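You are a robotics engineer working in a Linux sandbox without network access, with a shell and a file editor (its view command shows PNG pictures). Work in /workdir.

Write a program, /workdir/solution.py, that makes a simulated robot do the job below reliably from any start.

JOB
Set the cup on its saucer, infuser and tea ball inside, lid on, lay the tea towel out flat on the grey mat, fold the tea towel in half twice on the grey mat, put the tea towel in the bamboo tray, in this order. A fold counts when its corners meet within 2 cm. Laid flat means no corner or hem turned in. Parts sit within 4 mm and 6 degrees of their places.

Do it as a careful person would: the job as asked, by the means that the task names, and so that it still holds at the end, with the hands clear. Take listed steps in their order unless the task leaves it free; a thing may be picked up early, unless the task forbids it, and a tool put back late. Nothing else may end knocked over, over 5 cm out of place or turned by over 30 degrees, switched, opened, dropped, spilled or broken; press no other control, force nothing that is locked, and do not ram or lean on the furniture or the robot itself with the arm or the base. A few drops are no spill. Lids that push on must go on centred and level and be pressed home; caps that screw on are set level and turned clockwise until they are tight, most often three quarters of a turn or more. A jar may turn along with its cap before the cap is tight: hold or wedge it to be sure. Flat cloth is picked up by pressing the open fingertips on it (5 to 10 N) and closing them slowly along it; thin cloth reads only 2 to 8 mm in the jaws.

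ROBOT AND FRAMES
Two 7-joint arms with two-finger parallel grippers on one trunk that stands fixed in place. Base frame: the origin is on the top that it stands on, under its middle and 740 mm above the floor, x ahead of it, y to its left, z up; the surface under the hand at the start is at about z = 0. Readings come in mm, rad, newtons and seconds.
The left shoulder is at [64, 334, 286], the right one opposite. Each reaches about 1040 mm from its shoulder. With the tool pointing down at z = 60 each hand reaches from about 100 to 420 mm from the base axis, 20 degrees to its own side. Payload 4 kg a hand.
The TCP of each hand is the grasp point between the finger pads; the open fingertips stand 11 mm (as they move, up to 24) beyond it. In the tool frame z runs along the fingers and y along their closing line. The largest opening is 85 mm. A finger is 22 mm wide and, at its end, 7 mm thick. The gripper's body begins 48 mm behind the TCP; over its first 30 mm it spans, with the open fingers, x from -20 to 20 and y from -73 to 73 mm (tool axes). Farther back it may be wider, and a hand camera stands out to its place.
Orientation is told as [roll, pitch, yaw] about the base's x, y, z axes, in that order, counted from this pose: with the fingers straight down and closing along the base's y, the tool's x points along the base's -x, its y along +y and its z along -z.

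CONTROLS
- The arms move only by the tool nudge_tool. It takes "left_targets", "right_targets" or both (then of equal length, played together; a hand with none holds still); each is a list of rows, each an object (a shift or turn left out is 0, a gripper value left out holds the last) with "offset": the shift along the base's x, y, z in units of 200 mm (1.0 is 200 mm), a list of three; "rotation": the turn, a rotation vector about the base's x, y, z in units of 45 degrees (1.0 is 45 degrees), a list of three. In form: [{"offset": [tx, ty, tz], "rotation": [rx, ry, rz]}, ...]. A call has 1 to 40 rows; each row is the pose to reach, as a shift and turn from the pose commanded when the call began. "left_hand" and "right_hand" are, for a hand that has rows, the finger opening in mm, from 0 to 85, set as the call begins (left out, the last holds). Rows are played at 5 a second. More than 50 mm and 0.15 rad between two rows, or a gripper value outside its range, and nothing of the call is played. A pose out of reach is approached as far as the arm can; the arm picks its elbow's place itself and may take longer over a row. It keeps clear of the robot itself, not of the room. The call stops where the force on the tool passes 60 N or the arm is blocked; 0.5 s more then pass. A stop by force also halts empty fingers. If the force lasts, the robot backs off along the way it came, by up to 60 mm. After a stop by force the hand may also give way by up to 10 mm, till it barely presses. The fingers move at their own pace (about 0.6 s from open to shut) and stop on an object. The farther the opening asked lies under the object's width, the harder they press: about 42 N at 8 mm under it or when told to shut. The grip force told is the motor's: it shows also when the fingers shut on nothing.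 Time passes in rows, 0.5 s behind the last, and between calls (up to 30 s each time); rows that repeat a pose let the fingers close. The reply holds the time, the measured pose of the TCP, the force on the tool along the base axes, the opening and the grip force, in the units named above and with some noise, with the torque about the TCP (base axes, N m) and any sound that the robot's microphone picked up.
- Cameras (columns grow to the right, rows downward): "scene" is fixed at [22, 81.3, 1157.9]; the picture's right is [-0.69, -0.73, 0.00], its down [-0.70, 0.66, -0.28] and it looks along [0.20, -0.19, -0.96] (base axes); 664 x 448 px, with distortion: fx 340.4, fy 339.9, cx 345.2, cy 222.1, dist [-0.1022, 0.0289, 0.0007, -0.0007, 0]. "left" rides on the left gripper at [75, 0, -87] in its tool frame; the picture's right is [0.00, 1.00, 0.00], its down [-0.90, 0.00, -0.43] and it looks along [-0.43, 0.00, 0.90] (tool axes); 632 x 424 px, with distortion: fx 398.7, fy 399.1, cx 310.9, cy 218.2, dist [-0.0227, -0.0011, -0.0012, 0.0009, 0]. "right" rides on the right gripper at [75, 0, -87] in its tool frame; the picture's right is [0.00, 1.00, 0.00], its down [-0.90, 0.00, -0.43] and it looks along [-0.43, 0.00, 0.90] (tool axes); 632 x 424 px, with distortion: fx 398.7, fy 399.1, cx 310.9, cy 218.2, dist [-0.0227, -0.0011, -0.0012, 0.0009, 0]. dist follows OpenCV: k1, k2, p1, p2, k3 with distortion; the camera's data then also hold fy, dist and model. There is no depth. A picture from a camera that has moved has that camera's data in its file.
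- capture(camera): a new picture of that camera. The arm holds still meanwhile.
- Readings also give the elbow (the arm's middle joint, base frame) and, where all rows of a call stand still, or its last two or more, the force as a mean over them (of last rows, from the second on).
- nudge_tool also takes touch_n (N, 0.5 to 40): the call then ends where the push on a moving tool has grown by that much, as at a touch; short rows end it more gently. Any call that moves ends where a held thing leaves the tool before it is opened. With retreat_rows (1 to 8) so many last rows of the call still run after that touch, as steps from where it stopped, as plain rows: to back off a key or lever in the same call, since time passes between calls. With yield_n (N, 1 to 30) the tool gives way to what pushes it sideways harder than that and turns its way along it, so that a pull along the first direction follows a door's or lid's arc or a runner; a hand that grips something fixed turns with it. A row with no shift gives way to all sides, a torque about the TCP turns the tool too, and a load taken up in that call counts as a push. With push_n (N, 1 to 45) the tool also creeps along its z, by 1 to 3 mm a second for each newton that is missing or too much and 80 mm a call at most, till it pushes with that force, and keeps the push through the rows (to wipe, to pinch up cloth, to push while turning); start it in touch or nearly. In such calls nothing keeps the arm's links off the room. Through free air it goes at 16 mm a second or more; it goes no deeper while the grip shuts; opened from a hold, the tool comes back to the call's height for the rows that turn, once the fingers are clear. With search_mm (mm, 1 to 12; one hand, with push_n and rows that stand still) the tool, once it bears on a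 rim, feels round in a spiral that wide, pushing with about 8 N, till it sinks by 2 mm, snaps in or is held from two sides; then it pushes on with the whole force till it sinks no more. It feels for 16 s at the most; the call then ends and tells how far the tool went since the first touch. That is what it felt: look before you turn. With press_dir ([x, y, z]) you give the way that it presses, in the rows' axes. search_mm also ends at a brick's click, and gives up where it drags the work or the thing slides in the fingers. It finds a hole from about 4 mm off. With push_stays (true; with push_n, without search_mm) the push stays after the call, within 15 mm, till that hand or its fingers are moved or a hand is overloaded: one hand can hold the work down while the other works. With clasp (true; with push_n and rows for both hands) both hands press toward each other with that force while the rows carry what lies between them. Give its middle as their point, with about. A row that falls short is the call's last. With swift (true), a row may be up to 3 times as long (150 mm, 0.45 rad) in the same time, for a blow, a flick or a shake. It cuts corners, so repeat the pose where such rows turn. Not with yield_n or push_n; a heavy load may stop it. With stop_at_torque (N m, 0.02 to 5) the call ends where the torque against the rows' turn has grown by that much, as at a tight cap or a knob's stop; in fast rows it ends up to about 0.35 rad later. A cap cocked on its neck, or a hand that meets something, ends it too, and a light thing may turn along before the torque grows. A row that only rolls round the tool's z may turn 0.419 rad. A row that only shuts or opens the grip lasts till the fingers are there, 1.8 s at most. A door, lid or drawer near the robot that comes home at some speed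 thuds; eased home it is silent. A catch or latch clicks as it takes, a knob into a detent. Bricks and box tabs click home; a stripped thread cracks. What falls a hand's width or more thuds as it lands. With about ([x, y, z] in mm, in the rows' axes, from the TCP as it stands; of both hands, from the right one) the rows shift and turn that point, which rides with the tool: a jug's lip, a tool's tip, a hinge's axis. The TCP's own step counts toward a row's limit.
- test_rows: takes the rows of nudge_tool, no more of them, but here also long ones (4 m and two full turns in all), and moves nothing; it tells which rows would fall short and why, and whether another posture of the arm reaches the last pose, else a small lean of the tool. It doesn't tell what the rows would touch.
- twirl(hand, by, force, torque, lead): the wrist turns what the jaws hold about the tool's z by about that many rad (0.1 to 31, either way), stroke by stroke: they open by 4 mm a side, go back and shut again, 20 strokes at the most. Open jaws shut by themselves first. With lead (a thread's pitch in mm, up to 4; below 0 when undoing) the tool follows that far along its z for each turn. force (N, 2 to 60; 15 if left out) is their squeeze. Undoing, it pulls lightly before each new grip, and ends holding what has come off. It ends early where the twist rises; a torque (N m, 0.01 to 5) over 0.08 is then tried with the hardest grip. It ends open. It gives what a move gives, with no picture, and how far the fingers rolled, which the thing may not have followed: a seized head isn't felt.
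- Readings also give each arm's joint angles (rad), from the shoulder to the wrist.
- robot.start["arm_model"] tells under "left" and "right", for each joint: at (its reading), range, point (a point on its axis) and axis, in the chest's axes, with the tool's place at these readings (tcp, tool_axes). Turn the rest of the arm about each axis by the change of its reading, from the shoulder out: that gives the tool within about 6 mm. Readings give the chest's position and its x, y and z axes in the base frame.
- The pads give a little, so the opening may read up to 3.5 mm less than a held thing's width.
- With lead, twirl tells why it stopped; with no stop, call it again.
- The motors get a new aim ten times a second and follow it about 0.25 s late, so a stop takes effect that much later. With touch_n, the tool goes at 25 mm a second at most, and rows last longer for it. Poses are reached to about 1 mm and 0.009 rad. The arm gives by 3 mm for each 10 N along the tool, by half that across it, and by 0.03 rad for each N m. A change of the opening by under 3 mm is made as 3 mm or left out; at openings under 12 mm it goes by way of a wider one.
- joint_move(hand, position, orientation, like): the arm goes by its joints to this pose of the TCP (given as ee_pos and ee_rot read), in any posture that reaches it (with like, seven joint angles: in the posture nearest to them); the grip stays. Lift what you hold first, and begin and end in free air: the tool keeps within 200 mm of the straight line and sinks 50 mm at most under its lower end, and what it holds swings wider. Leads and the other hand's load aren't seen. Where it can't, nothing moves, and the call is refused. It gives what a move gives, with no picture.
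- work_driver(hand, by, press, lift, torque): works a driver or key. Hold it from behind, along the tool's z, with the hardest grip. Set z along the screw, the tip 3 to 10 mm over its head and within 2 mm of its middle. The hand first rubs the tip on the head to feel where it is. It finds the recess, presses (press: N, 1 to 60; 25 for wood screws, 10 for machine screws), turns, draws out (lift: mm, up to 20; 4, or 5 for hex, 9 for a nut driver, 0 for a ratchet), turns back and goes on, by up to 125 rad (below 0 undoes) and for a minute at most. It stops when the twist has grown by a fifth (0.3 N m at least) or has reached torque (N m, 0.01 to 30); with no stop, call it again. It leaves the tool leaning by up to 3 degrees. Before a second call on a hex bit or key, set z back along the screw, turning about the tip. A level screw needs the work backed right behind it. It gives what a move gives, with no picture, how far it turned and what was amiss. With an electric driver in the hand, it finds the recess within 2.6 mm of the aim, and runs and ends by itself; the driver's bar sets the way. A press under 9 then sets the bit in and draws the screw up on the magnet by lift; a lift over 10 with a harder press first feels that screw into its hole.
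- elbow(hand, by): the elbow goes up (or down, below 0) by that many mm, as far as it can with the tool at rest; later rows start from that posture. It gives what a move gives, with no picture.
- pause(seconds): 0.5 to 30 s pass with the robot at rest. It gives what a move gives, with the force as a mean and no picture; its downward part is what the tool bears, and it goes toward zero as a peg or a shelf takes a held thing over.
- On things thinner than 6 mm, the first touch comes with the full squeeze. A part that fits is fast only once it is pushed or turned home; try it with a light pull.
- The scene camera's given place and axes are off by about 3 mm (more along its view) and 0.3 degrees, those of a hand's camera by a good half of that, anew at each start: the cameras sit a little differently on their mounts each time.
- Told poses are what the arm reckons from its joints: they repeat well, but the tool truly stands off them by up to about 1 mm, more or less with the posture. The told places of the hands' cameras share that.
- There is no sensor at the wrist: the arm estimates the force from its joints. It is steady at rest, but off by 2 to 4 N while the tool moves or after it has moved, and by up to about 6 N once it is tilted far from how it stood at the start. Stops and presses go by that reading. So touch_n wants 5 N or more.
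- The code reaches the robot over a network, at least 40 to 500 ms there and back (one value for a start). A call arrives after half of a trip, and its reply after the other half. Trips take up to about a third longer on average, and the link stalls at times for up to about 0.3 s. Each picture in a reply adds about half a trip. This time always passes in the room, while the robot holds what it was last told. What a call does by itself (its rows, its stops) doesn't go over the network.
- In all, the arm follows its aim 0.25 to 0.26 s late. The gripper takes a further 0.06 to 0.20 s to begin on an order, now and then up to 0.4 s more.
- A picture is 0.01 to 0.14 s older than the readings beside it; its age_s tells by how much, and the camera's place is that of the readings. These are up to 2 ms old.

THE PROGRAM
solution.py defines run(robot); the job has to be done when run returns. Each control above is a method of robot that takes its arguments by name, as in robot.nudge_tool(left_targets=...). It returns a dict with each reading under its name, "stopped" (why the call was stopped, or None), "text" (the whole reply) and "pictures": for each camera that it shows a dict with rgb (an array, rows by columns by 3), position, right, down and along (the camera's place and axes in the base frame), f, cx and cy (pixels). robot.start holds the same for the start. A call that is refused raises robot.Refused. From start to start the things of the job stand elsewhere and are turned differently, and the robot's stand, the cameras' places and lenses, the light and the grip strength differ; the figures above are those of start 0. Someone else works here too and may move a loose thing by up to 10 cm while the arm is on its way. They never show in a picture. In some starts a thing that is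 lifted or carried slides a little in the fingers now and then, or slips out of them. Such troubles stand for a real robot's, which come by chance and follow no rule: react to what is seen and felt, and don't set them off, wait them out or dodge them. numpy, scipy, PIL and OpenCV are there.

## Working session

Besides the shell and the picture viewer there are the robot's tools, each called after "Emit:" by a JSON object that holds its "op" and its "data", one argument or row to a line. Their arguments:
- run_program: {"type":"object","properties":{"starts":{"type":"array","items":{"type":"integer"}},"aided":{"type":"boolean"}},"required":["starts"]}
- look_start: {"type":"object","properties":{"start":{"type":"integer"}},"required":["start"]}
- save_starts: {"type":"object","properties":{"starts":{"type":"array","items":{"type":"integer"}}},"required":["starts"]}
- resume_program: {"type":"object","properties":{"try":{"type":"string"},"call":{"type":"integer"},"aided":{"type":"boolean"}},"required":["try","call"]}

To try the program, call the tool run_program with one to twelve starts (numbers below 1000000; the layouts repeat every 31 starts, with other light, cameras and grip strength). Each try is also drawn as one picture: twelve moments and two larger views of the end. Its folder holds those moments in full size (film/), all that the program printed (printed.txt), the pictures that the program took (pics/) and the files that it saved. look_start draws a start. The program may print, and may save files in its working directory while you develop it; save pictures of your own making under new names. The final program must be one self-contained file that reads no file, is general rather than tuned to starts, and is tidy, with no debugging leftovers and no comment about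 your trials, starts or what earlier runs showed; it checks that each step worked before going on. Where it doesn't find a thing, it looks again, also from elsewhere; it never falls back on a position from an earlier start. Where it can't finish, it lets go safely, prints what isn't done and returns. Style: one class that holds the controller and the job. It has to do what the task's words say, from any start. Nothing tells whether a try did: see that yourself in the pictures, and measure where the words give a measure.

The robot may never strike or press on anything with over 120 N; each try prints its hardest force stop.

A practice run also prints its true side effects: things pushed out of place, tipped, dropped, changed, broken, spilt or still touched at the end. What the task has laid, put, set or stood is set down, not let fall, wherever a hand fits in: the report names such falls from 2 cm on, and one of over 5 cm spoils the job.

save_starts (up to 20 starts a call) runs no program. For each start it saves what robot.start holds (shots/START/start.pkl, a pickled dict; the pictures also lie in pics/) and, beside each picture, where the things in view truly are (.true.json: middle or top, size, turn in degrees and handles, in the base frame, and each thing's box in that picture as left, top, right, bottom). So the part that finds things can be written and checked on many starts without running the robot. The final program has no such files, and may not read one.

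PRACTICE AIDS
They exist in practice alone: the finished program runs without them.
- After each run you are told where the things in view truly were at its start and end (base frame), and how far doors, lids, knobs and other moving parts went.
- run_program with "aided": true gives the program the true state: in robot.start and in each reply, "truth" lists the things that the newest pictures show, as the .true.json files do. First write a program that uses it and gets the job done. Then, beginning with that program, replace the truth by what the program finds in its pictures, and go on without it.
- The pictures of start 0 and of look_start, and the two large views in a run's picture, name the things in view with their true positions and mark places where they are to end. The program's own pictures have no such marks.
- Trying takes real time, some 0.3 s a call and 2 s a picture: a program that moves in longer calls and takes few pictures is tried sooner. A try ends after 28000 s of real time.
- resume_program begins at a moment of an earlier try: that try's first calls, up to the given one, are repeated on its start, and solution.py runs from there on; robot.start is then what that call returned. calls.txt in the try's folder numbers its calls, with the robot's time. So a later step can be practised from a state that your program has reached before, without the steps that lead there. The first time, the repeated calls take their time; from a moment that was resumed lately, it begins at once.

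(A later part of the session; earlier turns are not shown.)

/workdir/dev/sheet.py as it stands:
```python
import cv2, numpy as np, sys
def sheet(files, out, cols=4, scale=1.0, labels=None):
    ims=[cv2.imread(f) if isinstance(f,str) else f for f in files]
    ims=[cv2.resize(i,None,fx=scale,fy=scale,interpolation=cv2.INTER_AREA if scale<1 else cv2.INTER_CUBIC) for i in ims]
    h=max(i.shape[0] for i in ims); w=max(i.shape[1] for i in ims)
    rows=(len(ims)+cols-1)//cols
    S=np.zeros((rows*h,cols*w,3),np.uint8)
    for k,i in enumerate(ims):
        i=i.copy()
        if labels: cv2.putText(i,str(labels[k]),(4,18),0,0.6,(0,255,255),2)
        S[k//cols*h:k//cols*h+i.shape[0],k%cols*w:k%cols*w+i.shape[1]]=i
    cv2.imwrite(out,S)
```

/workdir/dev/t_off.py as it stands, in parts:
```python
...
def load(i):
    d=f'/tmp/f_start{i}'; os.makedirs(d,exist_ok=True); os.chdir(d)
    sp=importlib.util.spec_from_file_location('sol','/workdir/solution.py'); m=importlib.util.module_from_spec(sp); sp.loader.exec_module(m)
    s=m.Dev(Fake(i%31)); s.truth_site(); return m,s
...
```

```bash
cd /workdir/dev; cat p_cloth.py
```

```text
    # ------------------------------------------------------- looking at the towel

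    def site_point(self, across, along, height=0.0):
        """A point given from the middle of the towel's site; across leads from the left hand to the right."""
        return self.site + across * self.across + along * self.along + height * UP

    def rest_pose(self, hand):
        """Where a hand waits, out of the other's way and sight."""
        point = self.site_point(-240, 200, 300) if hand == "left" else self.site_point(330, -160, 300)
        return self.make_pose(hand, point, self.bearing(hand, point) + 180)

    def way_up(self, hand):
        """A pose above the hand's present one; the left hand also draws away from the right arm's base."""
        away = self.pose(hand)[:3] - self.shoulder["right"]
        room = max(0, 220 - np.hypot(*away[:2])) if hand == "left" else 0
        return self.shifted(self.raised(hand, 160), room * self.unit(away * [1, 1, 0]))

    def retire(self, hand):
        return [self.way_up(hand), self.rest_pose(hand)]

    def look_at_towel(self, hand, point, yaw, distance, height=2.0):
        """See the towel with one hand's camera, while the other hand waits or keeps its hold."""
        goals = {hand: self.view_pose(hand, point, yaw, distance)}
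        if OTHER[hand] not in self.holding:
            goals[OTHER[hand]] = self.rest_pose(OTHER[hand])
        if min(self.pose(free)[2] for free in goals) < 150:
            self.move({free: self.way_up(free) for free in goals})
        self.move(goals, opening=OPEN)
        if "right" not in self.holding:
            self.straighten("right")
        return self.see_towel(self.hand_picture(hand), point, height)

    def survey_towel(self):
        """Look at the towel on its site, and search for it if it does not lie there whole."""
        towel = self.look_at_towel("left", self.site_point(25, -30), 180, 570)
        return towel if towel and towel["whole"] else self.search_towel()

    def search_towel(self):
        """Look for the towel with the right hand, wherever the overhead camera or the last look suggests."""
        self.move({hand: self.retire(hand) for hand in HANDS})
        around = self.site_point(250, -120)
        towel = self.see_towel(self.capture("scene"), around)
        for yaw in (180, 135, 225):
            around = towel["centre"] if towel else around
            towel = self.look_at_towel("right", around, yaw, 500) or towel
            if towel and towel["whole"]:
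                break
        if not towel:
            raise Trouble("the towel is not to be seen")
        return towel

    # --------------------------------------------------------- pinching the towel

    def table_pose(self, hand, point, yaw, pitch):
        """The pose that sets both fingertips on the table about the point."""
        return self.make_pose(hand, point * [1, 1, 0] + 11 * np.sin(np.radians(abs(pitch))) * UP, yaw, pitch)

    def pinch_poses(self, hand, point, closing, opening=PINCH):
        """The table poses that close along that line, in reach and clear of all else."""
        poses = []
        for side in (90, -90):
            for pitch in sorted(range(-36, 37, 3), key=abs):
                pose = self.table_pose(hand, point, self.azimuth(closing) + side, pitch)
                if (25 < self.twist(hand, pose) < 335 and self.in_reach(hand, pose)
                        and self.clearance(pose, opening, self.obstacles) > 0):
                    poses.append(pose)
                    break
        return poses

    def tip_pinches(self, hand, tip, hem=None):
        """Ways to pinch a tip, as (cost, pose); best is to close square to a hem that leaves it in that direction."""
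        middle = self.unit(tip["sides"][0] + tip["sides"][1])
        grips = [(40, tip["point"] + 22 * middle, middle), (90, tip["point"] + 20 * middle, np.cross(UP, middle))]
        if tip["score"] > SURE or hem is not None and tip["sides"][0] @ tip["sides"][1] < 0.3:
            for edge in tip["sides"]:
                inward = self.unit(middle - (middle @ edge) * edge)
                grips.append((0 if hem is None or edge @ hem > 0.7 else 70, tip["point"] + 14 * edge + 16 * inward, inward))
        return [(cost + 3 * abs(pose[4]), pose)
                for cost, point, closing in grips for pose in self.pinch_poses(hand, point, closing)]

    def strain(self, hand, yaw, points):
        """A cost for how near the wrist comes to its stops at those points, and the hand to other things at the last."""
        worst = max(abs(yaw - self.bearing(hand, point) - 180) for point in points)
        room = self.clearance(np.r_[points[-1], yaw, 0, 0], PINCH, self.obstacles)
        return 0.3 * worst + 3 * max(0, worst - 140) + 2 * max(0, -room)

    def pinch(self, poses, opening=PINCH):
        """Press the open fingertips on the cloth and shut them."""
        for hand in set(HANDS) - set(poses) - self.holding:
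            if self.gap(self.pose(hand), self.rest_pose(hand)) > 20:
                self.go({hand: self.retire(hand)})
        self.go({hand: [self.shifted(pose, 150 * UP), self.shifted(pose, 12 * UP)] for hand, pose in poses.items()},
                opening=opening)
        for hand, pose in poses.items():
            self.holding.add(hand)
            self.move({hand: self.shifted(pose, -10 * UP)}, step=5, rigid=True, touch_n=6)
            self.grip([hand], 0, hold=1, push_n=8)
            self.check_hold()

    def check_hold(self):
        if not all(0.7 < self.width(hand) < 25 for hand in self.holding):
            raise Trouble("the towel is not in the fingers")

    def carry(self, paths, **options):
        """A move with the towel in the fingers."""
        self.go(paths, **options)
        self.check_hold()

    def let_go(self, hands, opening=PINCH):
        self.grip(hands, opening)
        self.holding -= set(hands)
        self.move({hand: self.shifted(self.pose(hand), -60 * self.fingers(self.pose(hand))) for hand in hands})

    def put_down_towel(self):
        """Lower whatever still hangs in the fingers onto the site and let go."""
        for hand in sorted(self.holding, key=self.width):
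            pose = self.pose(hand)
            if self.holding == {hand} and self.width(hand) > 0.7 and pose[2] > 30:
                side = -1 if hand == "left" else 1
                course = self.site_point(60 * side, 120, max(pose[2], 130)), self.site_point(90 * side, -60, 12)
                self.move({hand: [np.r_[point, pose[3], 0, 0] for point in course]})
            self.let_go([hand])
            self.move({hand: self.retire(hand)})

    def stroke(self, ends, direction):
        """Smooth the cloth down with shut fingertips, in that direction and up to those table poses."""
        def stations(*places):
            return {hand: [self.shifted(pose, height * UP - back * direction) for back, height in places]
                    for hand, pose in ends.items()}

        self.go(stations((75, 70), (75, 3)), opening=0)
        self.go(stations((0, 3), (0, 50)), step=15)

    # -------------------------------------------------------- spreading the towel

    def pair_path(self, stations):
        """Waypoints for both hands from pairs of points; each hand turns with the line between the two."""
        poses = {hand: self.pose(hand) for hand in HANDS}
        start = self.azimuth(poses["right"] - poses["left"])
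        paths = {hand: [] for hand in HANDS}
        for points in stations:
            turn = self.wrapped(self.azimuth(points[1] - points[0]) - start)
            for hand, point in zip(HANDS, points):
                pose = self.eased(hand, np.r_[point, poses[hand][3] + turn, 0.0, 0.0])
                paths[hand].append(self.cleared(hand, pose, PINCH))
        return paths

    @staticmethod
    def station(middle, direction, width):
        return middle - width / 2 * direction, middle + width / 2 * direction

    def pair_station(self):
        left, right = self.pose("left")[:3], self.pose("right")[:3]
        return (left + right) / 2, self.unit((right - left) * [1, 1, 0]), self.gap(left, right)

    def carry_pair(self, middle, direction):
        """Lift what both hands hold and bring it to hang there."""
        start, first, width = self.pair_station()
        turn = self.wrapped(self.azimuth(direction) - self.azimuth(first))
        start[2] = max(start[2], 200)
        self.carry(self.pair_path([
            self.station(start + (middle - start) * share, self.heading(self.azimuth(first) + turn * share), width - 6)
            for share in np.linspace(0, 1, 2 + int(abs(turn) / 30))]))

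    def pull_taut(self):
        """Move the hands apart until the cloth between them pulls; returns their distance."""
        middle, direction, _ = self.pair_station()
        self.move(self.pair_path([self.station(middle, direction, np.hypot(LONG, SHORT))]), step=4.5, touch_n=5)
        self.check_hold()
        return self.pair_station()[2]

    def hem_course(self, length):
        """For a held hem of that length: its direction, and the places that its middle passes as it is laid.

        The towel is drawn over the table's edge or brushed over the mat first, so that its far hem trails.
        """
        if length == SHORT:
            course = (0, 150, 380), (0, 270, 365), (0, 270, 325), (0, 150, 290), (0, -102, 35), (0, -147, 4)
            return self.across, [self.site_point(*place) for place in course]
        course = (-100, 0, 330), (-140, 0, 295), (-70, 0, 255), (100, 0, 30), (122, 0, 6)
        return -self.along, [self.site_point(*place) for place in course]

    def lay_by_hem(self, length, width):
        """Draw the towel, hanging by one hem, down onto its site, and smooth the corners that were held."""
        direction, course = self.hem_course(length)
        self.go(self.pair_path([self.station(place, direction, width - 10) for place in course[1:]]), step=38)
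        ends = {hand: self.shifted(self.pose(hand) * [1, 1, 0, 1, 0, 0], -35 * self.along) for hand in HANDS}
        self.let_go(HANDS)
        if length == SHORT:
            self.stroke({hand: self.cleared(hand, pose, 0) for hand, pose in ends.items()}, -self.along)

    def lay_by_diagonal(self, width):
        """Draw the towel, hanging by opposite corners, down so that the other two trail on the mat."""
        self.carry(self.pair_path([
            self.station(self.site_point(25, 240, 290), self.across, width - 10),
            self.station(self.site_point(25, 170, 215), self.across, width - 10),
            self.station(self.site_point(50, -30, 100), self.unit(self.across - 0.13 * self.along), width - 15),
            self.station(self.site_point(85, -160, 8), self.unit(self.across - 0.25 * self.along), width - 55)]))

    def stretch_and_lay(self, length):
        """Stretch what both hands hold, taken to be a hem of that length, and lay it as suits what it is.

        If it is a diagonal, both hands keep their hold.
        """
        direction, course = self.hem_course(length)
        self.carry_pair(course[0], direction)
        width = self.pull_taut()
        found = SHORT if width < SHORT else LONG
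        if width > LONG and length == SHORT:
            return self.lay_by_diagonal(width)
        if found != length:
            direction, course = self.hem_course(found)
            self.carry_pair(course[0], direction)
        self.lay_by_hem(found, width)

    def hems(self, towel):
        """The stretches of the outline that may be free hems, as (length, shortfall, first tip, second tip)."""
        found = []
        for first, second in permutations(towel["tips"], 2):
            reach = second["point"] - first["point"]
            length = SHORT if np.linalg.norm(reach) < SHORT + 12 else LONG
            shortfall = length - np.linalg.norm(reach)
            outline = np.roll(towel["outline"], -first["index"], 0)
            stretch = outline[:(second["index"] - first["index"]) % len(outline) + 1] - first["point"]
            bow = np.abs(self.cross(stretch, self.unit(reach))).max()
            if -12 < shortfall < 60 and bow < 40:
                found.append((length, max(shortfall, bow), first, second))
        return found

    def best_hem_hold(self, towel):
        """The best way to take a free hem with both hands, as (its length, poses), or None."""
        choices = []
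        for length, shortfall, *tips in self.hems(towel):
            direction, course = self.hem_course(length)
            stations = np.array([self.station(place, direction, length - 30) for place in course])
            doubt = sum(np.logaddexp(0, -tip["odds"]) for tip in tips) + shortfall / 50
            for order in (tips, tips[::-1]):
                line = self.unit(order[1]["point"] - order[0]["point"])
                if doubt > 4 * towel["area"] / (LONG * SHORT) - 1 or not -150 < self.azimuth(line) < 10:
                    continue
                turn = self.azimuth(direction) - self.azimuth(line)
                options = [[(cost + self.strain(hand, pose[3] + turn, stations[:, k]), pose)
                            for cost, pose in self.tip_pinches(hand, order[k], (1 - 2 * k) * line)]
                           for k, hand in enumerate(HANDS)]
                flaws = 300 * doubt + 250 * (length == LONG)
                choices += [(flaws + a + b, length, {"left": left, "right": right})
                            for a, left in options[0] for b, right in options[1]
                            if self.between_hands((left, right), PINCH) > 40]
        return min(choices, key=lambda choice: choice[0])[1:] if choices else None

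    def drag_by_corner(self, towel):
        """Hang the towel from its likeliest corner in the right hand and draw it out over the mat."""
        start, end = self.site_point(-120, 130, 480), self.site_point(265, -235, 8)
        choices = []
        for tip in towel["tips"]:
            turn = self.wrapped(self.azimuth(start - end) - self.azimuth(tip["sides"][0] + tip["sides"][1]))
            merit = 150 * tip["odds"] - 2 * max(0, self.outside(self.mat, tip["point"]) + 20) + self.random.uniform(0, 80)
            for cost, pose in self.tip_pinches("right", tip):
                yaw = self.make_pose("right", (start + end) / 2, pose[3] + turn)[3]
                choices.append((cost + self.strain("right", yaw, (start, end)) - merit, pose, yaw))
        if not choices:
            raise Trouble("no part of the towel is in reach")
        _, pose, yaw = min(choices, key=lambda choice: choice[0])
        self.pinch({"right": pose})
        above = np.r_[(pose[:2] + self.site[:2]) / 2, 440]
        self.carry({"right": [self.raised("right", 200), np.r_[above, (pose[3] + yaw) / 2, 0, 0], np.r_[start, yaw, 0, 0]]})
        self.carry({"right": np.r_[end, yaw, 0, 0]})

    def second_corner(self, hand, released):
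        """A pinch for the free hand: best a corner next to the held one, and not the one just released there."""
        view = (self.site_point(25, -30), 180, 570) if hand == "left" else (self.site_point(80, -20), 215, 500)
        towel = self.look_at_towel(hand, *view)
        held, side = self.pose(OTHER[hand]), HANDS.index(hand)
        stations = np.array([self.station(place, self.across, SHORT - 30) for place in self.hem_course(SHORT)[1]])
        choices = []
        for tip in towel["tips"] if towel else []:
            line = (tip["point"] - held[:3]) * (2 * side - 1)
            distance = np.linalg.norm(line)
            if released is None:
                merit = 2 * distance + 300 * (tip["score"] > 0.8 and distance < LONG)
            else:
                merit = -1.5 * abs(distance - SHORT + 20) - 500 * (self.gap(tip["point"], released) < 70)
            turn = self.azimuth(self.across) - self.azimuth(line)
            choices += [(cost + self.strain(hand, pose[3] + turn, stations[:, side]) - merit - 100 * tip["odds"], pose)
                        for cost, pose in self.tip_pinches(hand, tip, self.unit(held[:3] - tip["point"]))
                        if distance > 190 and self.between_hands((pose, held), PINCH) > 70]
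        if not choices:
            raise Trouble("no second corner is in reach")
        return min(choices, key=lambda choice: choice[0])[1]

    def open_out(self, towel):
        """Work hand over hand from one corner to two neighbouring ones, and lay the towel by them."""
        self.drag_by_corner(towel)
        released = None
        for hand in ("left", "right", "left"):
            if hand in self.holding:
                released = self.pose(hand)
                self.let_go([hand])
            self.pinch({hand: self.second_corner(hand, released)})
            self.stretch_and_lay(SHORT)
            if not self.holding:
                break

    def flaws(self, towel):
        """Where an open towel falls short of its rectangle or curls up, as (place, outward direction)."""
        middle, across, along, size = self.frame(towel)
        found = []
        for a, b in product(np.linspace(-1, 1, 5), repeat=2):
            outward = int(a) * across + int(b) * along
            place = middle + (a * size[0] * across + b * size[1] * along) / 2
            if abs(a * b) == 1:
                sound = any(tip["score"] > 0.7 and self.gap(tip["point"], place) < 15 for tip in towel["tips"])
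            else:
                sound = not outward.any() or self.gap(towel["outline"], place).min() < 10
            if not sound:
                found.append((place, self.unit(outward)))
        return found

    def lies_flat(self, towel):
        """Whether the towel lies open on its site, with all its corners and hems out."""
        middle, across, _, size = self.frame(towel)
        return (towel["area"] > 0.95 * LONG * SHORT and np.abs(size - [SHORT, LONG]).max() < 14 and not self.flaws(towel)
                and across @ self.across > 0.985 and self.gap(middle, self.site) < 45
                and self.outside(self.mat, towel["outline"]).max() < 0)

    def smooth_out(self, towel):
        """Stroke the flaws of an open towel outward, as far as the things around allow."""
        for place, outward in self.flaws(towel)[:4]:
            hand = "left" if (place - self.site) @ self.across < 0 else "right"
            poses = [pose for beyond in (14, 6, -2, -10) for closing in (outward, np.cross(UP, outward))
                     for pose in self.pinch_poses(hand, place + beyond * outward, closing, 0)]
            if poses:
                pose = min(poses[:2], key=lambda pose: abs(self.twist(hand, pose) - 180))
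                self.go({hand: [self.way_up(hand), self.shifted(pose, 160 * UP - 75 * outward)],
                         OTHER[hand]: self.retire(OTHER[hand])})
                self.stroke({hand: pose}, outward)

    def spread_towel(self):
        """Lay the towel out flat on its site; returns how it lies."""
        towel, hem_holds, smoothed = self.search_towel(), 0, False
        for _ in range(self.ROUNDS):
            if self.lies_flat(towel):
                return towel
            try:
                smoothed = not smoothed and towel["area"] > 0.9 * LONG * SHORT and bool(self.flaws(towel))
                hold = None if smoothed or hem_holds == 4 else self.best_hem_hold(towel)
                if smoothed:
                    self.smooth_out(towel)
                elif hold:
                    hem_holds += 1
                    self.pinch(hold[1])
                    self.stretch_and_lay(hold[0])
                else:
                    hem_holds = 0
                    self.open_out(towel)
            except Trouble as trouble:
                self.note(trouble)
            self.put_down_towel()
            towel = self.survey_towel()
        if not self.lies_flat(towel):
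            raise Trouble("the towel does not lie flat")
        return towel

    # ---------------------------------------------------------- folding the towel

    def check_fold(self, towel, wanted):
        """The folded towel's outline has to fill a rectangle of the wanted size."""
        if not towel or not towel["whole"]:
            raise Trouble("the folded towel is not to be seen")
        size = self.frame(towel)[3]
        if np.abs(size - wanted - 4).max() > 18 or towel["area"] < 0.84 * size.prod():
            raise Trouble("the fold came out crooked")
        return towel

    def fold_lengthwise(self, towel):
        """Lift the towel by the middles of its short hems and lay the two halves down together."""
        middle, across, along, size = self.frame(towel)
        corners = np.array([tip["point"] for tip in towel["tips"] if tip["score"] > 0.7])
        poses = {}
        for hand, side in zip(HANDS, (1, -1)):
            hem = corners[side * (corners - middle) @ along > 0]
            ends = hem[np.argsort(hem @ across)[[0, -1]]]
            point = ends.mean(0) - 14 * side * along - 3 * across
            choices = [pose for pose in self.pinch_poses(hand, point, across) if self.heading(pose[3]) @ along < 0]
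            if not choices:
                raise Trouble("the short hems are out of reach")
            poses[hand] = choices[0]
        self.pinch(poses)
        held = {hand: self.pose(hand) * [1, 1, 0, 1, 1, 0] for hand in HANDS}

        def course(*places):
            return {hand: [self.shifted(pose, shift * across + height * UP) for shift, height in places]
                    for hand, pose in held.items()}

        self.carry(course((0, 156), (-106, 151)), step=25, hold=3)
        self.go(course((-86, 132), (-26, 107), (70, 16), (85, 7)), step=25)
        self.let_go(HANDS, 30)
        strip = self.look_at_towel("right", middle + 30 * across, self.azimuth(across) + 180, 450, 6)
        return self.check_fold(strip, (SHORT / 2, LONG))

    def fold_crosswise(self, strip):
        """Lift the strip by its middle and lay the two halves down together.

        The right hand pinches the closed side and raises a ridge, in which the left hand takes both layers.
        """
        middle, across, along, size = self.frame(strip)
        yaw = self.azimuth(across) + 180
        side = strip["outline"][np.abs((strip["outline"] - middle) @ along) < 20]
        spine = middle + ((side - middle) @ across).max() * across - 3 * along
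        right = self.table_pose("right", spine - 8 * across, yaw, 12)
        left = self.make_pose("left", spine - 116 * across + 26 * UP, yaw, -12)
        self.pinch({"right": right})
        self.carry({"right": self.shifted(right, 78 * UP)}, step=20)
        self.go({"left": [self.shifted(left, 170 * UP - 70 * across), self.shifted(left, 55 * UP), left]}, opening=50)
        self.holding.add("left")
        self.grip(["left"], 0, hold=1)
        if self.width("left") < 3.5:
            raise Trouble("the left hand does not hold both layers")
        line = self.site_point((spine - self.site) @ self.across - 62, 0)

        def course(*places):
            """The left hand holds the cloth 26 mm deeper: below the right one at first, behind it at last."""
            return {"left": [np.r_[line - 57 * self.across + (ahead - 26 * laid) * self.along
                                   + (height - 26 * (1 - laid)) * UP, left[3], -12, 30 * laid]
                             for ahead, height, laid in places],
                    "right": [np.r_[line + 57 * self.across + ahead * self.along + height * UP, right[3], 12, 30 * laid]
                              for ahead, height, laid in places]}

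        self.carry(course(((spine - self.site) @ self.along, 184, 0), (-180, 182, 0)), step=30, hold=3)
        self.carry(course((-130, 145, 0), (-20, 130, 0), (70, 80, 0.5), (145, 20, 1), (160, 11, 1)), step=20)
        self.let_go(HANDS, 20)
        stack = self.look_at_towel("right", line + 85 * self.along, yaw, 320, 10)
        return self.check_fold(stack, (SHORT / 2, LONG / 2))

    def put_in_tray(self, stack):
        """Hang the folded towel from the middle of its last fold and draw it over the rim into the tray."""
        middle, across, along, size = self.frame(stack)
        back = stack["outline"][(stack["outline"] - middle) @ along > size[1] / 2 - 25]
        spine = middle + (np.ptp(back @ across) / 2 + (back @ across).min() - middle @ across) * across
        spine += ((back[np.abs((back - spine) @ across) < 15] - middle) @ along).max() * along
        pose = self.table_pose("right", spine - 10 * along, self.azimuth(across) + 180, 0)
        self.pinch({"right": pose}, 40)
        way = self.heading(self.azimuth(self.along) + (self.tray["yaw"] - self.azimuth(self.along) + 45) % 90 - 45)

        def course(*places):
            return [self.make_pose("right", self.tray["centre"] + ahead * way + height * UP, self.azimuth(way) + 90)
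                    for ahead, height in places]

        lifted = [self.shifted(pose, 110 * UP - 50 * along), self.shifted(pose, 215 * UP - 120 * along)]
        self.carry({"right": lifted + course((-220, 215))}, step=30, hold=2)
        self.carry({"right": course((-170, 150), (-60, 125), (35, 50), (75, 25), (75, 14))}, step=20)
        self.let_go(["right"], 26)
        stack = self.look_at_towel("right", self.tray["centre"], self.azimuth(way) + 90, 350, 14)
        if self.outside(self.tray, self.check_fold(stack, (SHORT / 2, LONG / 2))["outline"]).max() > -4:
            raise Trouble("the towel lies on the tray's rim")
```

```bash
cd /workdir/dev; cat p_clothvis.py harness.py x1.py
```

```text
    # ---------------------------------------------------------- seeing the towel

    def see_towel(self, picture, around, height=2.0):
        """Outline and corners of the towel in a picture, or None."""
        image, seen, origin = self.top_view(picture, [around[0], around[1], height], 400)
        image = cv2.GaussianBlur(image.astype(np.float32), (0, 0), 0.8)
        hue = np.log((image[..., 2] + 10) / (image[..., 0] + 10)) * seen
        if (hue > 0.33).sum() < 400:
            return None
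        blue = np.clip((hue - np.median(hue[hue > 0.33]) + 0.5) / 0.4, 0, 1) * seen
        mask = cv2.morphologyEx((blue > 0.35).astype(np.uint8), cv2.MORPH_OPEN, np.ones((3, 3)))
        mask = cv2.morphologyEx(mask, cv2.MORPH_CLOSE, cv2.getStructuringElement(cv2.MORPH_ELLIPSE, (15, 15)))
        ring = max(cv2.findContours(mask, cv2.RETR_EXTERNAL, cv2.CHAIN_APPROX_NONE)[0], key=cv2.contourArea)
        area = cv2.contourArea(ring, True)
        if abs(area) < 600:
            return None
        ring = ring[::int(np.sign(area)), 0].astype(float)
        ring = np.r_[ring, ring[:1]]
        walked = np.r_[0, np.cumsum(np.linalg.norm(np.diff(ring, axis=0), axis=1))]
        ring = np.stack([np.interp(np.arange(walked[-1]), walked, ring[:, k]) for k in (0, 1)], 1)
        clear = self.sample(cv2.erode(seen.astype(np.uint8), np.ones((9, 9))), ring[None])[0] > 0
        towel = {"outline": np.c_[ring + origin[:2], np.zeros(len(ring))], "area": abs(area), "whole": clear.all(),
                 "blue": blue, "origin": origin}
        towel["centre"] = towel["outline"].mean(0)
        towel["tips"] = [self.describe_tip(towel, index) for index in self.tip_indices(towel["outline"]) if clear[index]]
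        return towel

    def frame(self, towel):
        """The least rectangle round the towel: middle, axes (across and along the site) and size along them."""
        middle, size, turn = cv2.minAreaRect(towel["outline"][:, :2].astype(np.float32))
        quarters = round((self.azimuth(self.across) - turn) / 90)
        across = self.heading(turn + 90 * quarters)
        return np.r_[middle, 0.0], across, np.cross(UP, across), np.roll(size, quarters)

    def tip_indices(self, outline):
        """Where an anticlockwise outline, one point a mm, comes to a point."""
        ahead, behind = np.roll(outline, -20, 0) - outline, np.roll(outline, 20, 0) - outline
        angle = np.degrees(np.arctan2(self.cross(ahead, behind), (ahead * behind).sum(1))) % 360
        sharpest = np.min([np.roll(angle, k) for k in range(-10, 11)], 0)
        return np.flatnonzero((angle < 135) & (angle == sharpest))

    def describe_tip(self, towel, index):
        """A point of the outline, with a score for how well the stripes there fit a corner of the towel.

        "odds" are the log odds that it is a corner, from that score, its sharpness and how far it stands out.
        """
        outline = towel["outline"]
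        sides = [self.unit(outline[(index + 20 * way) % len(outline)] - outline[index]) for way in (1, -1)]
        tip = {"index": index, "point": outline[index], "sides": sides, "score": 0.0}
        bluntness = max(np.degrees(np.arccos(sides[0] @ sides[1])) - 92, 0)
        a, b = np.meshgrid(np.arange(2.0, 46), np.arange(2.0, 42))
        stripes = np.maximum(np.clip(4.0 - np.abs(a + 0.5 - STRIPE * LONG), 0, 2),
                             np.clip(3.6 - np.abs(b + 0.5 - STRIPE * SHORT), 0, 2))
        for span in (22, 42):
            hems = []
            for way in (1, -1):
                points = outline[(index + way * np.arange(4, span)) % len(outline)]
                middle = points.mean(0)
                along = np.linalg.svd(points - middle, full_matrices=False)[2][0]
                hems.append((middle, along * np.sign(along @ (middle - outline[index])),
                             np.abs(self.cross(points - middle, along)).max()))
            (first, ahead, bow), (second, behind, other_bow) = hems
            if self.cross(ahead, behind) < 0.88 or max(bow, other_bow) > 2.5:
                continue
            point = first + ahead * self.cross(second - first, behind) / self.cross(ahead, behind)
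            if self.gap(point, outline[index]) > 6:
                continue
            for long, short in ((ahead, behind), (behind, ahead)):
                places = point - towel["origin"] + a[..., None] * long + b[..., None] * short
                white = 1 - self.sample(towel["blue"], places)
                score = np.corrcoef(white.ravel(), stripes.ravel())[0, 1] if white.std() > 0.01 else 0.0
                if score > tip["score"]:
                    tip.update(point=point, sides=[ahead, behind], score=score)
        tip["odds"] = (8 * max(tip["score"] - 0.45, 0) - 0.05 * bluntness
                       + 0.009 * self.gap(tip["point"], towel["centre"]) - 1)
        return tip


import time, os, pickle, traceback
np.set_printoptions(suppress=True, precision=1, linewidth=200)
_LOG = open('log.txt', 'w')
def log(*a): print(*a, file=_LOG, flush=True)
_Q = np.sqrt(.5)
def UV(p): return np.array([_Q*(p[0]-p[1]), _Q*(p[0]+p[1]), p[2]])
def WW(u, v, z=0): return np.array([_Q*(u+v), _Q*(v-u), z])
class Dev(TeaService):
    def __init__(s, robot):
        s.n = 0; s.tr = robot.start.get('truth'); s.k = 0; s.things = {}; s.T0=time.time()
        s.note_truth(robot.start)
        super().__init__(robot)
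        if 'left_ee_pos' not in s.state: s.command('pause', seconds=.5)
    def note_truth(s, r):
        for x in r.get('truth') or []: s.things[x['name']] = x
    def command(s, name, **k):
        t = time.time(); r = super().command(name, **k); s.n += 1; s.note_truth(r)
        if name == 'capture':
            x = s.things.get('tea towel')
            log(f'#{s.n} cap', k['camera'], *([[UV(c).round().astype(int).tolist() for c in x['own_corners']], x['lies_open'], x['top_z']] if x and r.get('truth') else []))
        else:
            ex = [l[:90] for l in r['text'].split('\n') if not l.startswith(('left', 'right', 'chest', 'time'))]
            hs = [h for h in HANDS if h+'_targets' in k or k.get('hand') == h]
            if name in ('joint_move', 'elbow'): ex.append(r[k['hand']+'_joint angles'])
            log(f"#{s.n} t={r.get('time_s')}", name if name!='nudge_tool' else '', *[f"{h[0].upper()}{UV(s.pose(h))} tw{s.twist(h,s.pose(h)):.0f} {s.pose(h)[4:].round()} w{s.width(h)} F{np.array(r[h+'_wrist_force']).round().astype(int)}" +(f" E{UV(r['right_elbow']).round()}" if h=='right' else '') for h in hs], *ex)
        return r
    def move(s, *a, **k):
        r = super().move(*a, **k)
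        if r == 'fell short': log('   FELL SHORT', {h: UV(np.atleast_2d(p)[-1]) for h, p in a[0].items()}, {h: s.state[h+'_joint angles'] for h in a[0]})
        return r
    def see_towel(s, picture, around, *a, **k):
        t = super().see_towel(picture, around, *a, **k); s.k += 1
        if t:
            im, seen, org = s.top_view(picture, [t['centre'][0], t['centre'][1], 2], 270)
            im = im[:, :, ::-1].copy(); im[~seen] //= 2
            px = lambda p: tuple((p-org)[:2].round().astype(int).tolist())
            x = s.things.get('tea towel'); cs = np.array(x['own_corners']) if x else np.zeros((0, 3))
            for c in cs: cv2.circle(im, px(c), 6, (0, 0, 255), 1)
            im = im[::-1].copy()
            for tip in t['tips']:
                q = px(tip['point']); q = (q[0], im.shape[0]-1-q[1]); cv2.circle(im, q, 2, (0, 255, 0), -1)
                if tip['odds'] > -1.2: cv2.putText(im, f"{tip['odds']:.1f}", q, 0, .6, (0, 255, 255), 2)
            cv2.imwrite(f'v{s.k:02d}_{s.n}.png', im)
            pickle.dump(dict(picture=picture, around=around, cs=cs, open=x and x['lies_open']), open(f'v{s.k:02d}_{s.n}.pkl', 'wb'))
            log('   seen', s.k, 'whole', t['whole'], 'area %.3f' % (t['area']/LONG/SHORT), [(UV(p['point'])[:2].round().astype(int).tolist(), round(float(p['score']), 2)) for p in t['tips'] if p['score'] > .35])
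        return t
    def truth_site(s):
        T = {x['name']: x for x in pickle.load(open('/workdir/dev/truths.pkl', 'rb'))[int(os.getcwd().split('start')[-1]) % 31]}
        s.across = s.heading(-45); s.along = s.heading(45)
        s.mat = s.block(T['grey mat']['top'], 135, (430, 270), 0, 0)
        s.tray = s.block(T['bamboo tray']['centre'], T['bamboo tray']['yaw'], (120, 120), 18, 28)
        c = np.mean([T[n]['centre'] for n in ('tall tea cup', 'tea ball')], 0); sa = np.array(T['wooden saucer']['centre'])
        lo = max(UV(sa)[0]+52, UV(c)[0]+115); hi = UV(s.tray['centre'])[0]-124
        s.site = WW((lo+hi)/2, UV(s.mat['centre'])[1]+270-196); log('site', UV(s.site))
        walls = [s.block(s.tray['centre']+116*s.heading(s.tray['yaw']+k), s.tray['yaw']+k, (4, 118), 3, 28) for k in (0, 90, 180, 270)]
        s.obstacles = walls+[s.block(c, T['tall tea cup']['yaw'], (100, 100), 10, 14), s.post(sa, 52, 15), s.post(sa, 36, 112), s.post(s.shoulder['right'], 82, 700)]
    def check_fold(s, t, w):
        if t: f = s.frame(t); log('   fold size', f[3], 'fill %.3f' % (t['area']/f[3].prod()), 'at', UV(f[0]), 'az %.1f' % s.azimuth(f[1]))
        x = s.things.get('tea towel')
        if x and s.tr: c = np.array(x['own_corners']); d = s.gap(c[:, None], c[None]); log('   TRUE fold', int(w[1]), 'spread', round(d[d < 200].max()), [UV(p).round().astype(int).tolist() for p in c], x['lies_open'])
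        return super().check_fold(t, w)
    def lies_flat(s, t):
        r = super().lies_flat(t); x = s.things.get('tea towel')
        if t['area'] > .85*LONG*SHORT: f = s.frame(t); log('   FLAT?', r, x and x['lies_open'], 'area %.3f' % (t['area']/LONG/SHORT), f[3].round(), UV(f[0]-s.site)[:2].round(), 'az %.0f' % s.azimuth(f[1]), [UV(p-s.site)[:2].round().astype(int).tolist() for p, _ in s.flaws(t)])
        return r
    def note(s, t): log('!! trouble', t)
def traced(*names):
    for n in names:
        def wrap(f, n=n):
            def g(s, *a, **k):
                log('>>', n, *[x for x in a if isinstance(x, (str, int, float))]); r = f(s, *a, **k)
                if isinstance(r, (bool, float, np.floating, np.bool_)): log('<<', n, r)
                return r
            return g
        if hasattr(Dev, n): setattr(Dev, n, wrap(getattr(Dev, n)))
def run(robot):
    s = Dev(robot)
    try: experiment(s)
    except Exception: log(traceback.format_exc()); print('EXC', traceback.format_exc()[-300:])
    log('real', round(time.time()-s.T0))
traced('drag_by_corner','stretch_and_lay','pinch','pull_taut','lay_by_diagonal','lay_by_hem','search_towel','smooth_out','fold_lengthwise','fold_crosswise','put_in_tray','second_corner','best_hem_hold')
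def experiment(s):
    s.truth_site(); s.ROUNDS=6
    try:
        s.put_in_tray(s.fold_crosswise(s.fold_lengthwise(s.spread_towel()))); log('DONE'); print('DONE')
    except Trouble as t:
        log('!! end',t); print(t); s.put_down_towel()
```

```bash
cd /workdir/dev; cat brief.py vs.py last.sh pics.py; python3 brief.py 055; cat ../runs/055_start10/log.txt | head -70
```

```text
import sys,glob,re
for d in sorted(glob.glob(f'/workdir/runs/{sys.argv[1]}*'),key=lambda d:int(d.split('start')[-1])):
    out=[]
    for l in open(d+'/log.txt'):
        l=l.rstrip()
        m=re.match(r'#(\d+) cap (left|right) \[\[.*\]\] ([\d.]+)',l)
        if m: out.append(f'#{m[1]}:{float(m[3])*100:.0f}')
        elif l.startswith('>> '):
            w=l.split(); k={'drag_by_corner':'DRAG','lay_by_diagonal':'diag','smooth_out':'smooth','fold_lengthwise':'FOLD1','fold_crosswise':'FOLD2','put_in_tray':'TRAY','search_towel':'search'}.get(w[1])
            if w[1]=='lay_by_hem': k=('S' if w[2][:3]=='300' else 'L')+w[3][:3]
            if w[1]=='lay_by_diagonal': k='D'+w[2][:3]
            if k: out.append(k)
        elif l.startswith('!!'): out.append(l.replace('trouble ','')[:60])
        elif 'FELL SHORT' in l: out.append('SHORT!')
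        elif 'leant' in l or 'passed' in l or 'blocked' in l: out.append('HIT!'+l.split()[0])
        elif 'TRUE fold' in l: out.append('spread='+l.split()[4])
        elif l.startswith(('real','DONE','Traceback')): out.append(l[:12])
    print(d.split('start')[-1]+':',' '.join(out))
import sys,glob,cv2,numpy as np
from sheet import sheet
run=sys.argv[1]; sc=float(sys.argv[2]) if len(sys.argv)>2 else .55
ds=sorted(glob.glob(f'/workdir/runs/{run}*'))
rows=[sorted(glob.glob(d+'/v*.png')) for d in ds]
n=max(map(len,rows)); 
if len(sys.argv)>3: n=int(sys.argv[3]); rows=[r[-n:] for r in rows]
ims=[];lab=[]
for d,r in zip(ds,rows):
    for k in range(n):
        ims.append(r[k] if k<len(r) else np.zeros((540,540,3),np.uint8)); lab.append(d.split('start')[-1]+':'+(r[k].split('/')[-1][:-4] if k<len(r) else ''))
sheet(ims,'/workdir/dev/o.png',n,sc,lab)
cd /workdir/dev; date; d=$(ls -d ../runs/* | tail -1); echo $d; grep -E "${1:-.}" $d/log.txt | cut -c1-${4:-130}; python3 - $d ${2:-4} ${3:-0.7} <<'P'
import sys,glob
from sheet import sheet
fs=[f for f in sorted(glob.glob(sys.argv[1]+'/pics/*.png')) if '/000_' not in f and 'scene' not in f]
sheet(fs,'/workdir/dev/o.png',int(sys.argv[2]),float(sys.argv[3]),[f.split('/')[-1][:-4] for f in fs])
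P
import sys,glob
from sheet import sheet
run=sys.argv[1]; 
d=glob.glob(f'/workdir/runs/{run}*')[0]
fs=sorted(glob.glob(d+'/pics/*.png'))
sel=sys.argv[2] if len(sys.argv)>2 else 'all'
if sel=='all': fs=[f for f in fs if '/000_' not in f]
elif sel in('left','right','scene'): fs=[f for f in fs if '/000_' not in f and sel in f]
elif '-' in sel:
    a,b=map(int,sel.split('-')); fs=[f for f in fs if a<=int(f.split('/')[-1][:3])<=b]
else: fs=[f for n in sel.split(',') for f in fs if int(f.split('/')[-1][:3])==int(n)]
cols=int(sys.argv[3]) if len(sys.argv)>3 else 3
sc=float(sys.argv[4]) if len(sys.argv)>4 else 1.0
sheet(fs,'/workdir/dev/o.png',cols,sc,[f.split('/')[-1][:-4] for f in fs])
1: search #4:20 DRAG #11:38 D425 #23:48 S262 #36:90 search #41:90 #44:90 #47:90 S270 #62:89 search #67:89 S280 #82:97 search #87:97 #90:97 #93:97 smooth #105:99 search #110:99 S275 #126:99 smooth #132:98 !! end the towel does not lie flat real 1175
2: search #4:17 DRAG #11:40 D432 #23:45 !! the towel is not in the fingers #37:25 DRAG #45:30 L317 #57:36 DRAG #65:44 S229 #78:95 smooth #84:96 S274 #100:98 smooth #112:97 !! end the towel does not lie flat real 1438
4: search #4:21 DRAG #11:51 D433 #23:61 S253 #36:87 search #41:87 !! the towel is not in the fingers #50:87 search #55:87 L309 #69:78 S242 #84:95 smooth #90:96 !! the towel is not in the fingers #99:96 !! end the towel does not lie flat real 923
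5: search #4:32 DRAG #11:36 D444 #23:52 S284 #36:90 !! stopped in row 12 (left hand): the held thing left the to #51:25 DRAG !! the towel is not in the fingers #60:25 DRAG #68:57 L333 #81:85 L330 #94:63 L328 #107:68 !! end the towel does not lie flat real 1191
6: search #4:18 DRAG #11:44 D463 #23:52 L313 #35:70 L327 #48:75 L319 #61:70 L333 #74:77 L342 #87:65 DRAG !! stopped in row 4 (right hand): the held thing left the to #97:68 !! end the towel does not lie flat real 1054
7: search #4:19 DRAG !! stopped in row 20 (right hand): the held thing left the t #14:23 DRAG #22:40 L354 #34:58 DRAG #42:44 D437 #54:46 !! the towel is not in the fingers #65:48 DRAG #73:36 D411 #85:50 S237 #98:81 search #103:81 L303 #117:78 S271 #132:93 !! end the towel does not lie flat real 1483
9: search #4:21 DRAG #11:45 D443 #23:52 S261 #36:84 L322 #50:72 L320 #64:77 S251 #79:99 smooth #88:99 S272 #104:99 !! end the towel does not lie flat real 1069
10: search #4:21 DRAG #11:42 D410 #23:53 HIT!#29 L336 HIT!#30 #35:61 DRAG #43:40 L332 HIT!#50 !! stopped in row 14 (right hand): the force on the tool pas #58:85 L334 HIT!#66 !! stopped in row 14 (right hand): the force on the tool pas #74:80 S237 #89:83 S227 #104:79 S217 #119:76 !! end the towel does not lie flat real 1382
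12: search #4:25 DRAG #11:41 D429 #23:50 !! the towel is not in the fingers #34:49 DRAG #42:48 D459 #54:52 !! the towel is not in the fingers #65:53 !! stopped in row 5 (right hand): the held thing left the to #80:37 DRAG #88:61 D421 #100:55 !! the towel is not in the fingers #111:57 DRAG SHORT! !! fell short SHORT! #122:49 DRAG HIT!#128 !! stopped in row 16 (right hand): the force on the tool pas #133:52 !! end the towel does not lie flat real 1391
17: search #4:20 DRAG #11:47 D426 #23:58 S257 #36:84 S267 #52:97 smooth #61:99 S274 #77:98 smooth #89:96 search #94:96 S275 #109:98 FOLD1 #122:50 spread=6 !! end the folded towel is not to be seen real 1185
24: search #4:19 DRAG #11:31 S243 #24:47 search #29:47 DRAG SHORT! !! fell short SHORT! #40:22 DRAG #48:50 D424 #60:52 S219 #73:78 S274 #88:83 search #93:83 S268 #108:81 search #113:81 S272 #128:87 !! end the towel does not lie flat real 1540
30: search #4:28 DRAG #11:40 D458 #23:48 S266 #36:94 search #41:94 #44:94 #47:94 smooth #56:89 search #61:89 !! the towel is not in the fingers #71:90 search #76:90 DRAG #83:39 D449 #95:55 S278 #108:96 smooth #120:91 search #125:91 #127:91 #130:91 S277 #145:92 !! end the towel does not lie flat real 1504
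site [376.6 129.2   0. ]
>> search_towel
#1 t=4.8  L[136.1 329.5 300. ] tw180 [-0.  0.] w85.1 F[ 0 -1  0] R[706.6 -31.2 300. ] tw180 [0. 0.] w85.1 F[1 1 0] E[ 415. -136.  679.]
#2 cap scene [[991, -86, 1], [877, -69, 1], [725, 11, 1], [911, -64, 46]] 0.21 60.0
   seen 1 whole True area 0.180 [([965, -3], 0.45), ([780, 9], 0.39)]
#3 t=6.7  L[137.2 328.3 299.7] tw180 [-0.  0.] w85.1 F[ 0 -1  0] R[837.2 -51.5 370. ] tw211 [-20.  -0.] w85.1 F[ 0  2 -1] E[ 447. -176.  670.]
#4 cap right [[991, -86, 1], [877, -69, 1], [725, 11, 1], [911, -64, 46]] 0.21 60.0
   seen 2 whole True area 0.198 [([973, -4], 0.59)]
>> best_hem_hold
>> drag_by_corner
>> pinch
#5 t=11.4  R[730.8  -5.4  11.8] tw85 [-0.  0.] w37.2 F[0 1 0] E[523. -20. 580.]
#6 t=12.8  R[730.7  -5.4   1. ] tw85 [-0.  0.] w37.2 F[0 0 1] E[529. -18. 575.] stopped in row 4 (right hand): the force on the tool changed by as much as was asked; the 
#7 t=14.8  R[731.2  -5.    2.3] tw85 [-1. -0.] w2.4 F[0 0 8] E[527. -18. 576.]
#8 t=22.1  R[258.  256.9 474.6] tw224 [-4.  4.] w2.0 F[ 0 -2 -1] E[306. -63. 686.]
#9 t=25.7  R[ 642.3 -106.2    7. ] tw303 [0. 1.] w2.0 F[0 2 0] E[ 516. -141.  628.]
>> second_corner left
#10 t=28.1  L[350.4 100.  436.5] tw243 [-22.   5.] w85.1 F[0 0 0]
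#11 cap left [[336, 128, 1], [445, 96, 1], [657, -105, 2], [523, 53, 1]] 0.42 38.0
   seen 3 whole True area 0.387 [([437, 182], 0.38), ([622, -107], 0.4)]
>> pinch
#12 t=32.0  L[354.3 133.   13. ] tw153 [0. 0.] w36.7 F[0 0 1]
#13 t=33.5  L[354.9 132.2   2.1] tw153 [-0.  0.] w36.7 F[0 0 2] stopped in row 5 (left hand): the force on the tool changed by as much as was asked; the c
#14 t=35.3  L[354.8 131.7   3.7] tw153 [-1.  0.] w2.0 F[-1 -1  8]
>> stretch_and_lay 300.0
#15 t=39.8  L[192.4 279.9 375.6] tw177 [ 0. -0.] w2.0 F[ 2 -1  1] R[560.5 278.6 379.6] tw297 [0. 0.] w2.0 F[-1  0  0] E[431.   6. 624.]
>> pull_taut
#16 t=41.9  L[170.  279.4 376.8] tw177 [ 0. -0.] w2.0 F[ 4 -2  1] R[581.  278.5 379.1] tw299 [-0.  0.] w2.0 F[-2  2  0] E[443.  11. 615.] stopped in row 7 (right hand): the force on the tool changed by as much as was asked; the 
<< pull_taut 410.98284469029716
>> lay_by_diagonal 410.98284469029716
#17 t=46.5  L[289.3  13.2   8.7] tw192 [0. 0.] w2.0 F[1 0 0] R[635.5 -71.9   8.2] tw324 [0. 0.] w2.0 F[1 0 0] E[ 522. -152.  625.]
#18 t=48.5  R[634.6 -74.1   7.9] tw324 [0. 0.] w37.2 F[ 0  1 -1] E[ 522. -154.  625.]
#19 t=49.5  R[634.4 -73.3  69.1] tw324 [0. 0.] w37.2 F[ 0  0 -1] E[ 473. -169.  657.]
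>> second_corner right
#20 t=50.5  R[635.  -73.4 159.9] tw324 [1. 0.] w37.2 F[ 0  1 -1] E[ 409. -187.  685.]
#21 t=53.4  R[452.6  91.4 369. ] tw202 [-20.  -0.] w85.1 F[ 0  0 -1] E[ 190. -221.  697.]
#22 t=55.3 joint_move R[452.9  91.1 368.6] tw202 [-20.  -0.] w85.1 F[-1  1  0] E[ 214. -247.  698.] [-0.112, -0.197, -0.101, 1.82, -0.241, 1.237, 0.665]
#23 cap right [[244, 88, 4], [379, 151, 1], [655, -64, 6], [580, 129, 42]] 0.53 46.0
   seen 4 whole False area 0.473 [([588, 133], 0.61), ([377, 154], 0.92)]
>> pinch
#24 t=58.4  R[567.3 123.5  14.7] tw249 [15.  0.] w37.2 F[ 0 -1 -1] E[449.  37. 594.]
#25 t=59.8  R[568.1 123.1   5.5] tw249 [15.  0.] w37.2 F[1 1 0] E[452.  42. 589.] stopped in row 4 (right hand): the force on the tool changed by as much as was asked; the 
#26 t=65.6  R[569.3 124.4   7. ] tw249 [15.  2.] w6.4 F[0 2 2] E[447.  41. 592.]
>> stretch_and_lay 300.0
#27 t=68.6  L[227.8 279.5 379.9] tw142 [-0.  0.] w2.0 F[1 0 0] R[522.1 277.6 376.2] tw213 [ 1. -2.] w4.8 F[-1  1 -3] E[410.   1. 635.]
>> pull_taut
#28 t=70.8  L[207.  279.7 380.5] tw141 [-0. -0.] w2.0 F[ 3 -4  1] R[543.5 278.3 378.3] tw215 [-0. -2.] w4.8 F[-3  3 -2] E[422.   5. 628.] stopped in row 8 (right hand): the force on the tool changed by as much as was asked; the 
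<< pull_taut 336.50228151122934
#29 t=74.1  L[275.2 293.9 328.5] tw50 [0. 0.] w2.0 F[ 0 -1  0] R[279.6 -35.2 331.1] tw98 [-1.  8.] w14.7 F[10 -4  0] E[ 195. -297.  685.] the right upper arm leant on something, up to 8 N
>> lay_by_hem 360.0 336.50228151122934
#30 t=77.7  L[498.7 292.8   6.1] tw50 [ 0. -0.] w2.0 F[ 0 -1  0] R[496.2 -36.8   7.5] tw149 [1. 2.] w6.8 F[0 5 6] E[453. -71. 648.] the right upper arm leant on something, up to 16 N
#31 t=80.5  L[497.4 292.1   5.9] tw50 [ 0. -0.] w36.7 F[ 1 -1  1] R[496.6 -37.1   7.8] tw149 [1. 3.] w36.7 F[0 0 0] E[450. -67. 648.]
#32 t=81.5  L[498.4 291.6  66.5] tw50 [ 0. -0.] w36.7 F[0 1 1] R[497.9 -33.9  65.5] tw149 [1. 1.] w36.7 F[1 1 0] E[ 398. -120.  682.]
#33 t=82.7  L[497.4 291.8 159.9] tw50 [ 1. -2.] w36.7 F[1 0 1] R[498.2 -33.7 159.4] tw149 [1. 1.] w36.7 F[-1  0 -1] E[ 317. -172.  704.]
#34 t=87.9  L[350.4 100.5 436.9] tw243 [-22.   5.] w85.1 F[-1  0  2] R[706.3 -30.7 299.4] tw180 [ 0. -0.] w85.1 F[0 1 0] E[ 419. -144.  679.]
#35 cap left [[585, 274, 6], [556, 132, 3], [301, -24, 1], [508, -38, 42]] 0.61 42.0
   seen 5 whole True area 0.578 [([583, 276], 0.92), ([299, -24], 0.74)]
>> best_hem_hold
>> drag_by_corner
>> pinch
#36 t=91.4  L[138.3 329.5 299.2] tw180 [-0.  0.] w85.1 F[ 0 -1  1]
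#37 t=94.2  R[563.6 265.   12.5] tw200 [-0.  0.] w37.6 F[0 0 0] E[486.  48. 560.]
#38 t=95.7  R[564.6 265.2   0.6] tw200 [-0.  0.] w37.6 F[0 0 1] E[491.  52. 554.] stopped in row 4 (right hand): the force on the tool changed by as much as was asked; the 
#39 t=97.1  R[564.5 267.5   1.4] tw199 [-0.  0.] w2.0 F[-1  3  9] E[490.  52. 554.]
#40 t=101.7  R[257.1 257.7 476.5] tw90 [ 0. -6.] w2.0 F[ 0 -1 -1] E[236. -64. 685.]
#41 t=106.3  R[ 640.7 -105.4    7.6] tw169 [ 0. -1.] w2.4 F[0 0 0] E[497. -46. 613.]
>> second_corner left
#42 t=109.3  L[350.1 101.7 437.7] tw243 [-23.   5.] w85.1 F[ 1 -1  0]
#43 cap left [[654, -105, 6], [525, 36, 1], [371, 182, 5], [366, 26, 1]] 0.4 41.0
   seen 6 whole True area 0.369 [([368, 183], 0.83), ([363, 26], 0.88)]
```

```bash
cd /workdir/dev; python3 - <<'E'
import pickle,numpy as np
T=pickle.load(open('truths.pkl','rb'))
Q=np.sqrt(.5)
for i in range(31):
    t={x['name']:x for x in T[i]}
    UV=lambda p:(round(Q*(p[0]-p[1])),round(Q*(p[0]+p[1])))
    print(i,'tray',UV(t['bamboo tray']['centre']),round(t['bamboo tray']['yaw']),'saucer',UV(t['wooden saucer']['centre']),'cup',UV(t['tall tea cup']['centre']),'ball',UV(t['tea ball']['centre']),'mat',UV(t['grey mat']['top']))
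E
python3 vs.py 055_start10 0.5
```

```text
0 tray (728, 202) 135 saucer (173, -4) cup (134, 146) ball (41, 239) mat (371, 55)
1 tray (688, 202) 134 saucer (177, -11) cup (86, 141) ball (-1, 241) mat (370, 54)
2 tray (665, 207) 136 saucer (170, -44) cup (124, 155) ball (21, 237) mat (370, 54)
3 tray (702, 200) 137 saucer (157, 3) cup (131, 155) ball (37, 249) mat (370, 54)
4 tray (662, 204) 136 saucer (169, -32) cup (130, 140) ball (40, 237) mat (370, 54)
5 tray (689, 192) 133 saucer (180, 11) cup (97, 159) ball (3, 252) mat (370, 54)
6 tray (680, 206) 133 saucer (136, -41) cup (110, 152) ball (11, 240) mat (370, 54)
7 tray (660, 197) 138 saucer (146, -43) cup (132, 169) ball (35, 259) mat (370, 54)
8 tray (687, 202) 136 saucer (162, -13) cup (95, 129) ball (18, 235) mat (371, 55)
9 tray (646, 197) 131 saucer (143, -27) cup (109, 130) ball (16, 223) mat (371, 55)
10 tray (678, 200) 136 saucer (147, -21) cup (126, 170) ball (14, 239) mat (371, 55)
11 tray (708, 197) 133 saucer (151, -12) cup (91, 142) ball (18, 253) mat (370, 54)
12 tray (680, 190) 135 saucer (162, 8) cup (115, 158) ball (28, 257) mat (370, 54)
13 tray (680, 190) 135 saucer (153, -42) cup (117, 132) ball (33, 233) mat (370, 54)
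14 tray (680, 190) 135 saucer (161, -42) cup (94, 151) ball (3, 246) mat (370, 54)
15 tray (705, 203) 137 saucer (161, 2) cup (112, 145) ball (23, 242) mat (371, 55)
16 tray (678, 200) 135 saucer (121, 12) cup (132, 171) ball (25, 250) mat (371, 55)
17 tray (666, 199) 134 saucer (113, 11) cup (130, 165) ball (24, 243) mat (370, 54)
18 tray (694, 198) 136 saucer (148, -41) cup (115, 148) ball (23, 242) mat (370, 54)
19 tray (680, 190) 135 saucer (163, 4) cup (98, 163) ball (10, 262) mat (370, 54)
20 tray (675, 200) 131 saucer (154, -41) cup (127, 161) ball (25, 245) mat (370, 54)
21 tray (725, 192) 133 saucer (161, -4) cup (79, 150) ball (-11, 246) mat (370, 54)
22 tray (683, 198) 137 saucer (153, -15) cup (123, 163) ball (14, 238) mat (370, 54)
23 tray (711, 194) 138 saucer (148, -40) cup (76, 139) ball (4, 250) mat (370, 54)
24 tray (617, 254) 133 saucer (120, 40) cup (75, 181) ball (-15, 278) mat (320, 105)
25 tray (676, 204) 136 saucer (120, 11) cup (117, 148) ball (34, 252) mat (371, 55)
26 tray (689, 203) 132 saucer (165, -44) cup (106, 153) ball (-2, 230) mat (370, 54)
27 tray (650, 196) 132 saucer (148, -30) cup (104, 146) ball (21, 248) mat (371, 55)
28 tray (680, 190) 135 saucer (166, -39) cup (100, 165) ball (-5, 245) mat (371, 55)
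29 tray (663, 197) 135 saucer (165, 0) cup (117, 167) ball (10, 243) mat (371, 55)
30 tray (630, 190) 135 saucer (148, -47) cup (49, 150) ball (-17, 264) mat (320, 55)
```

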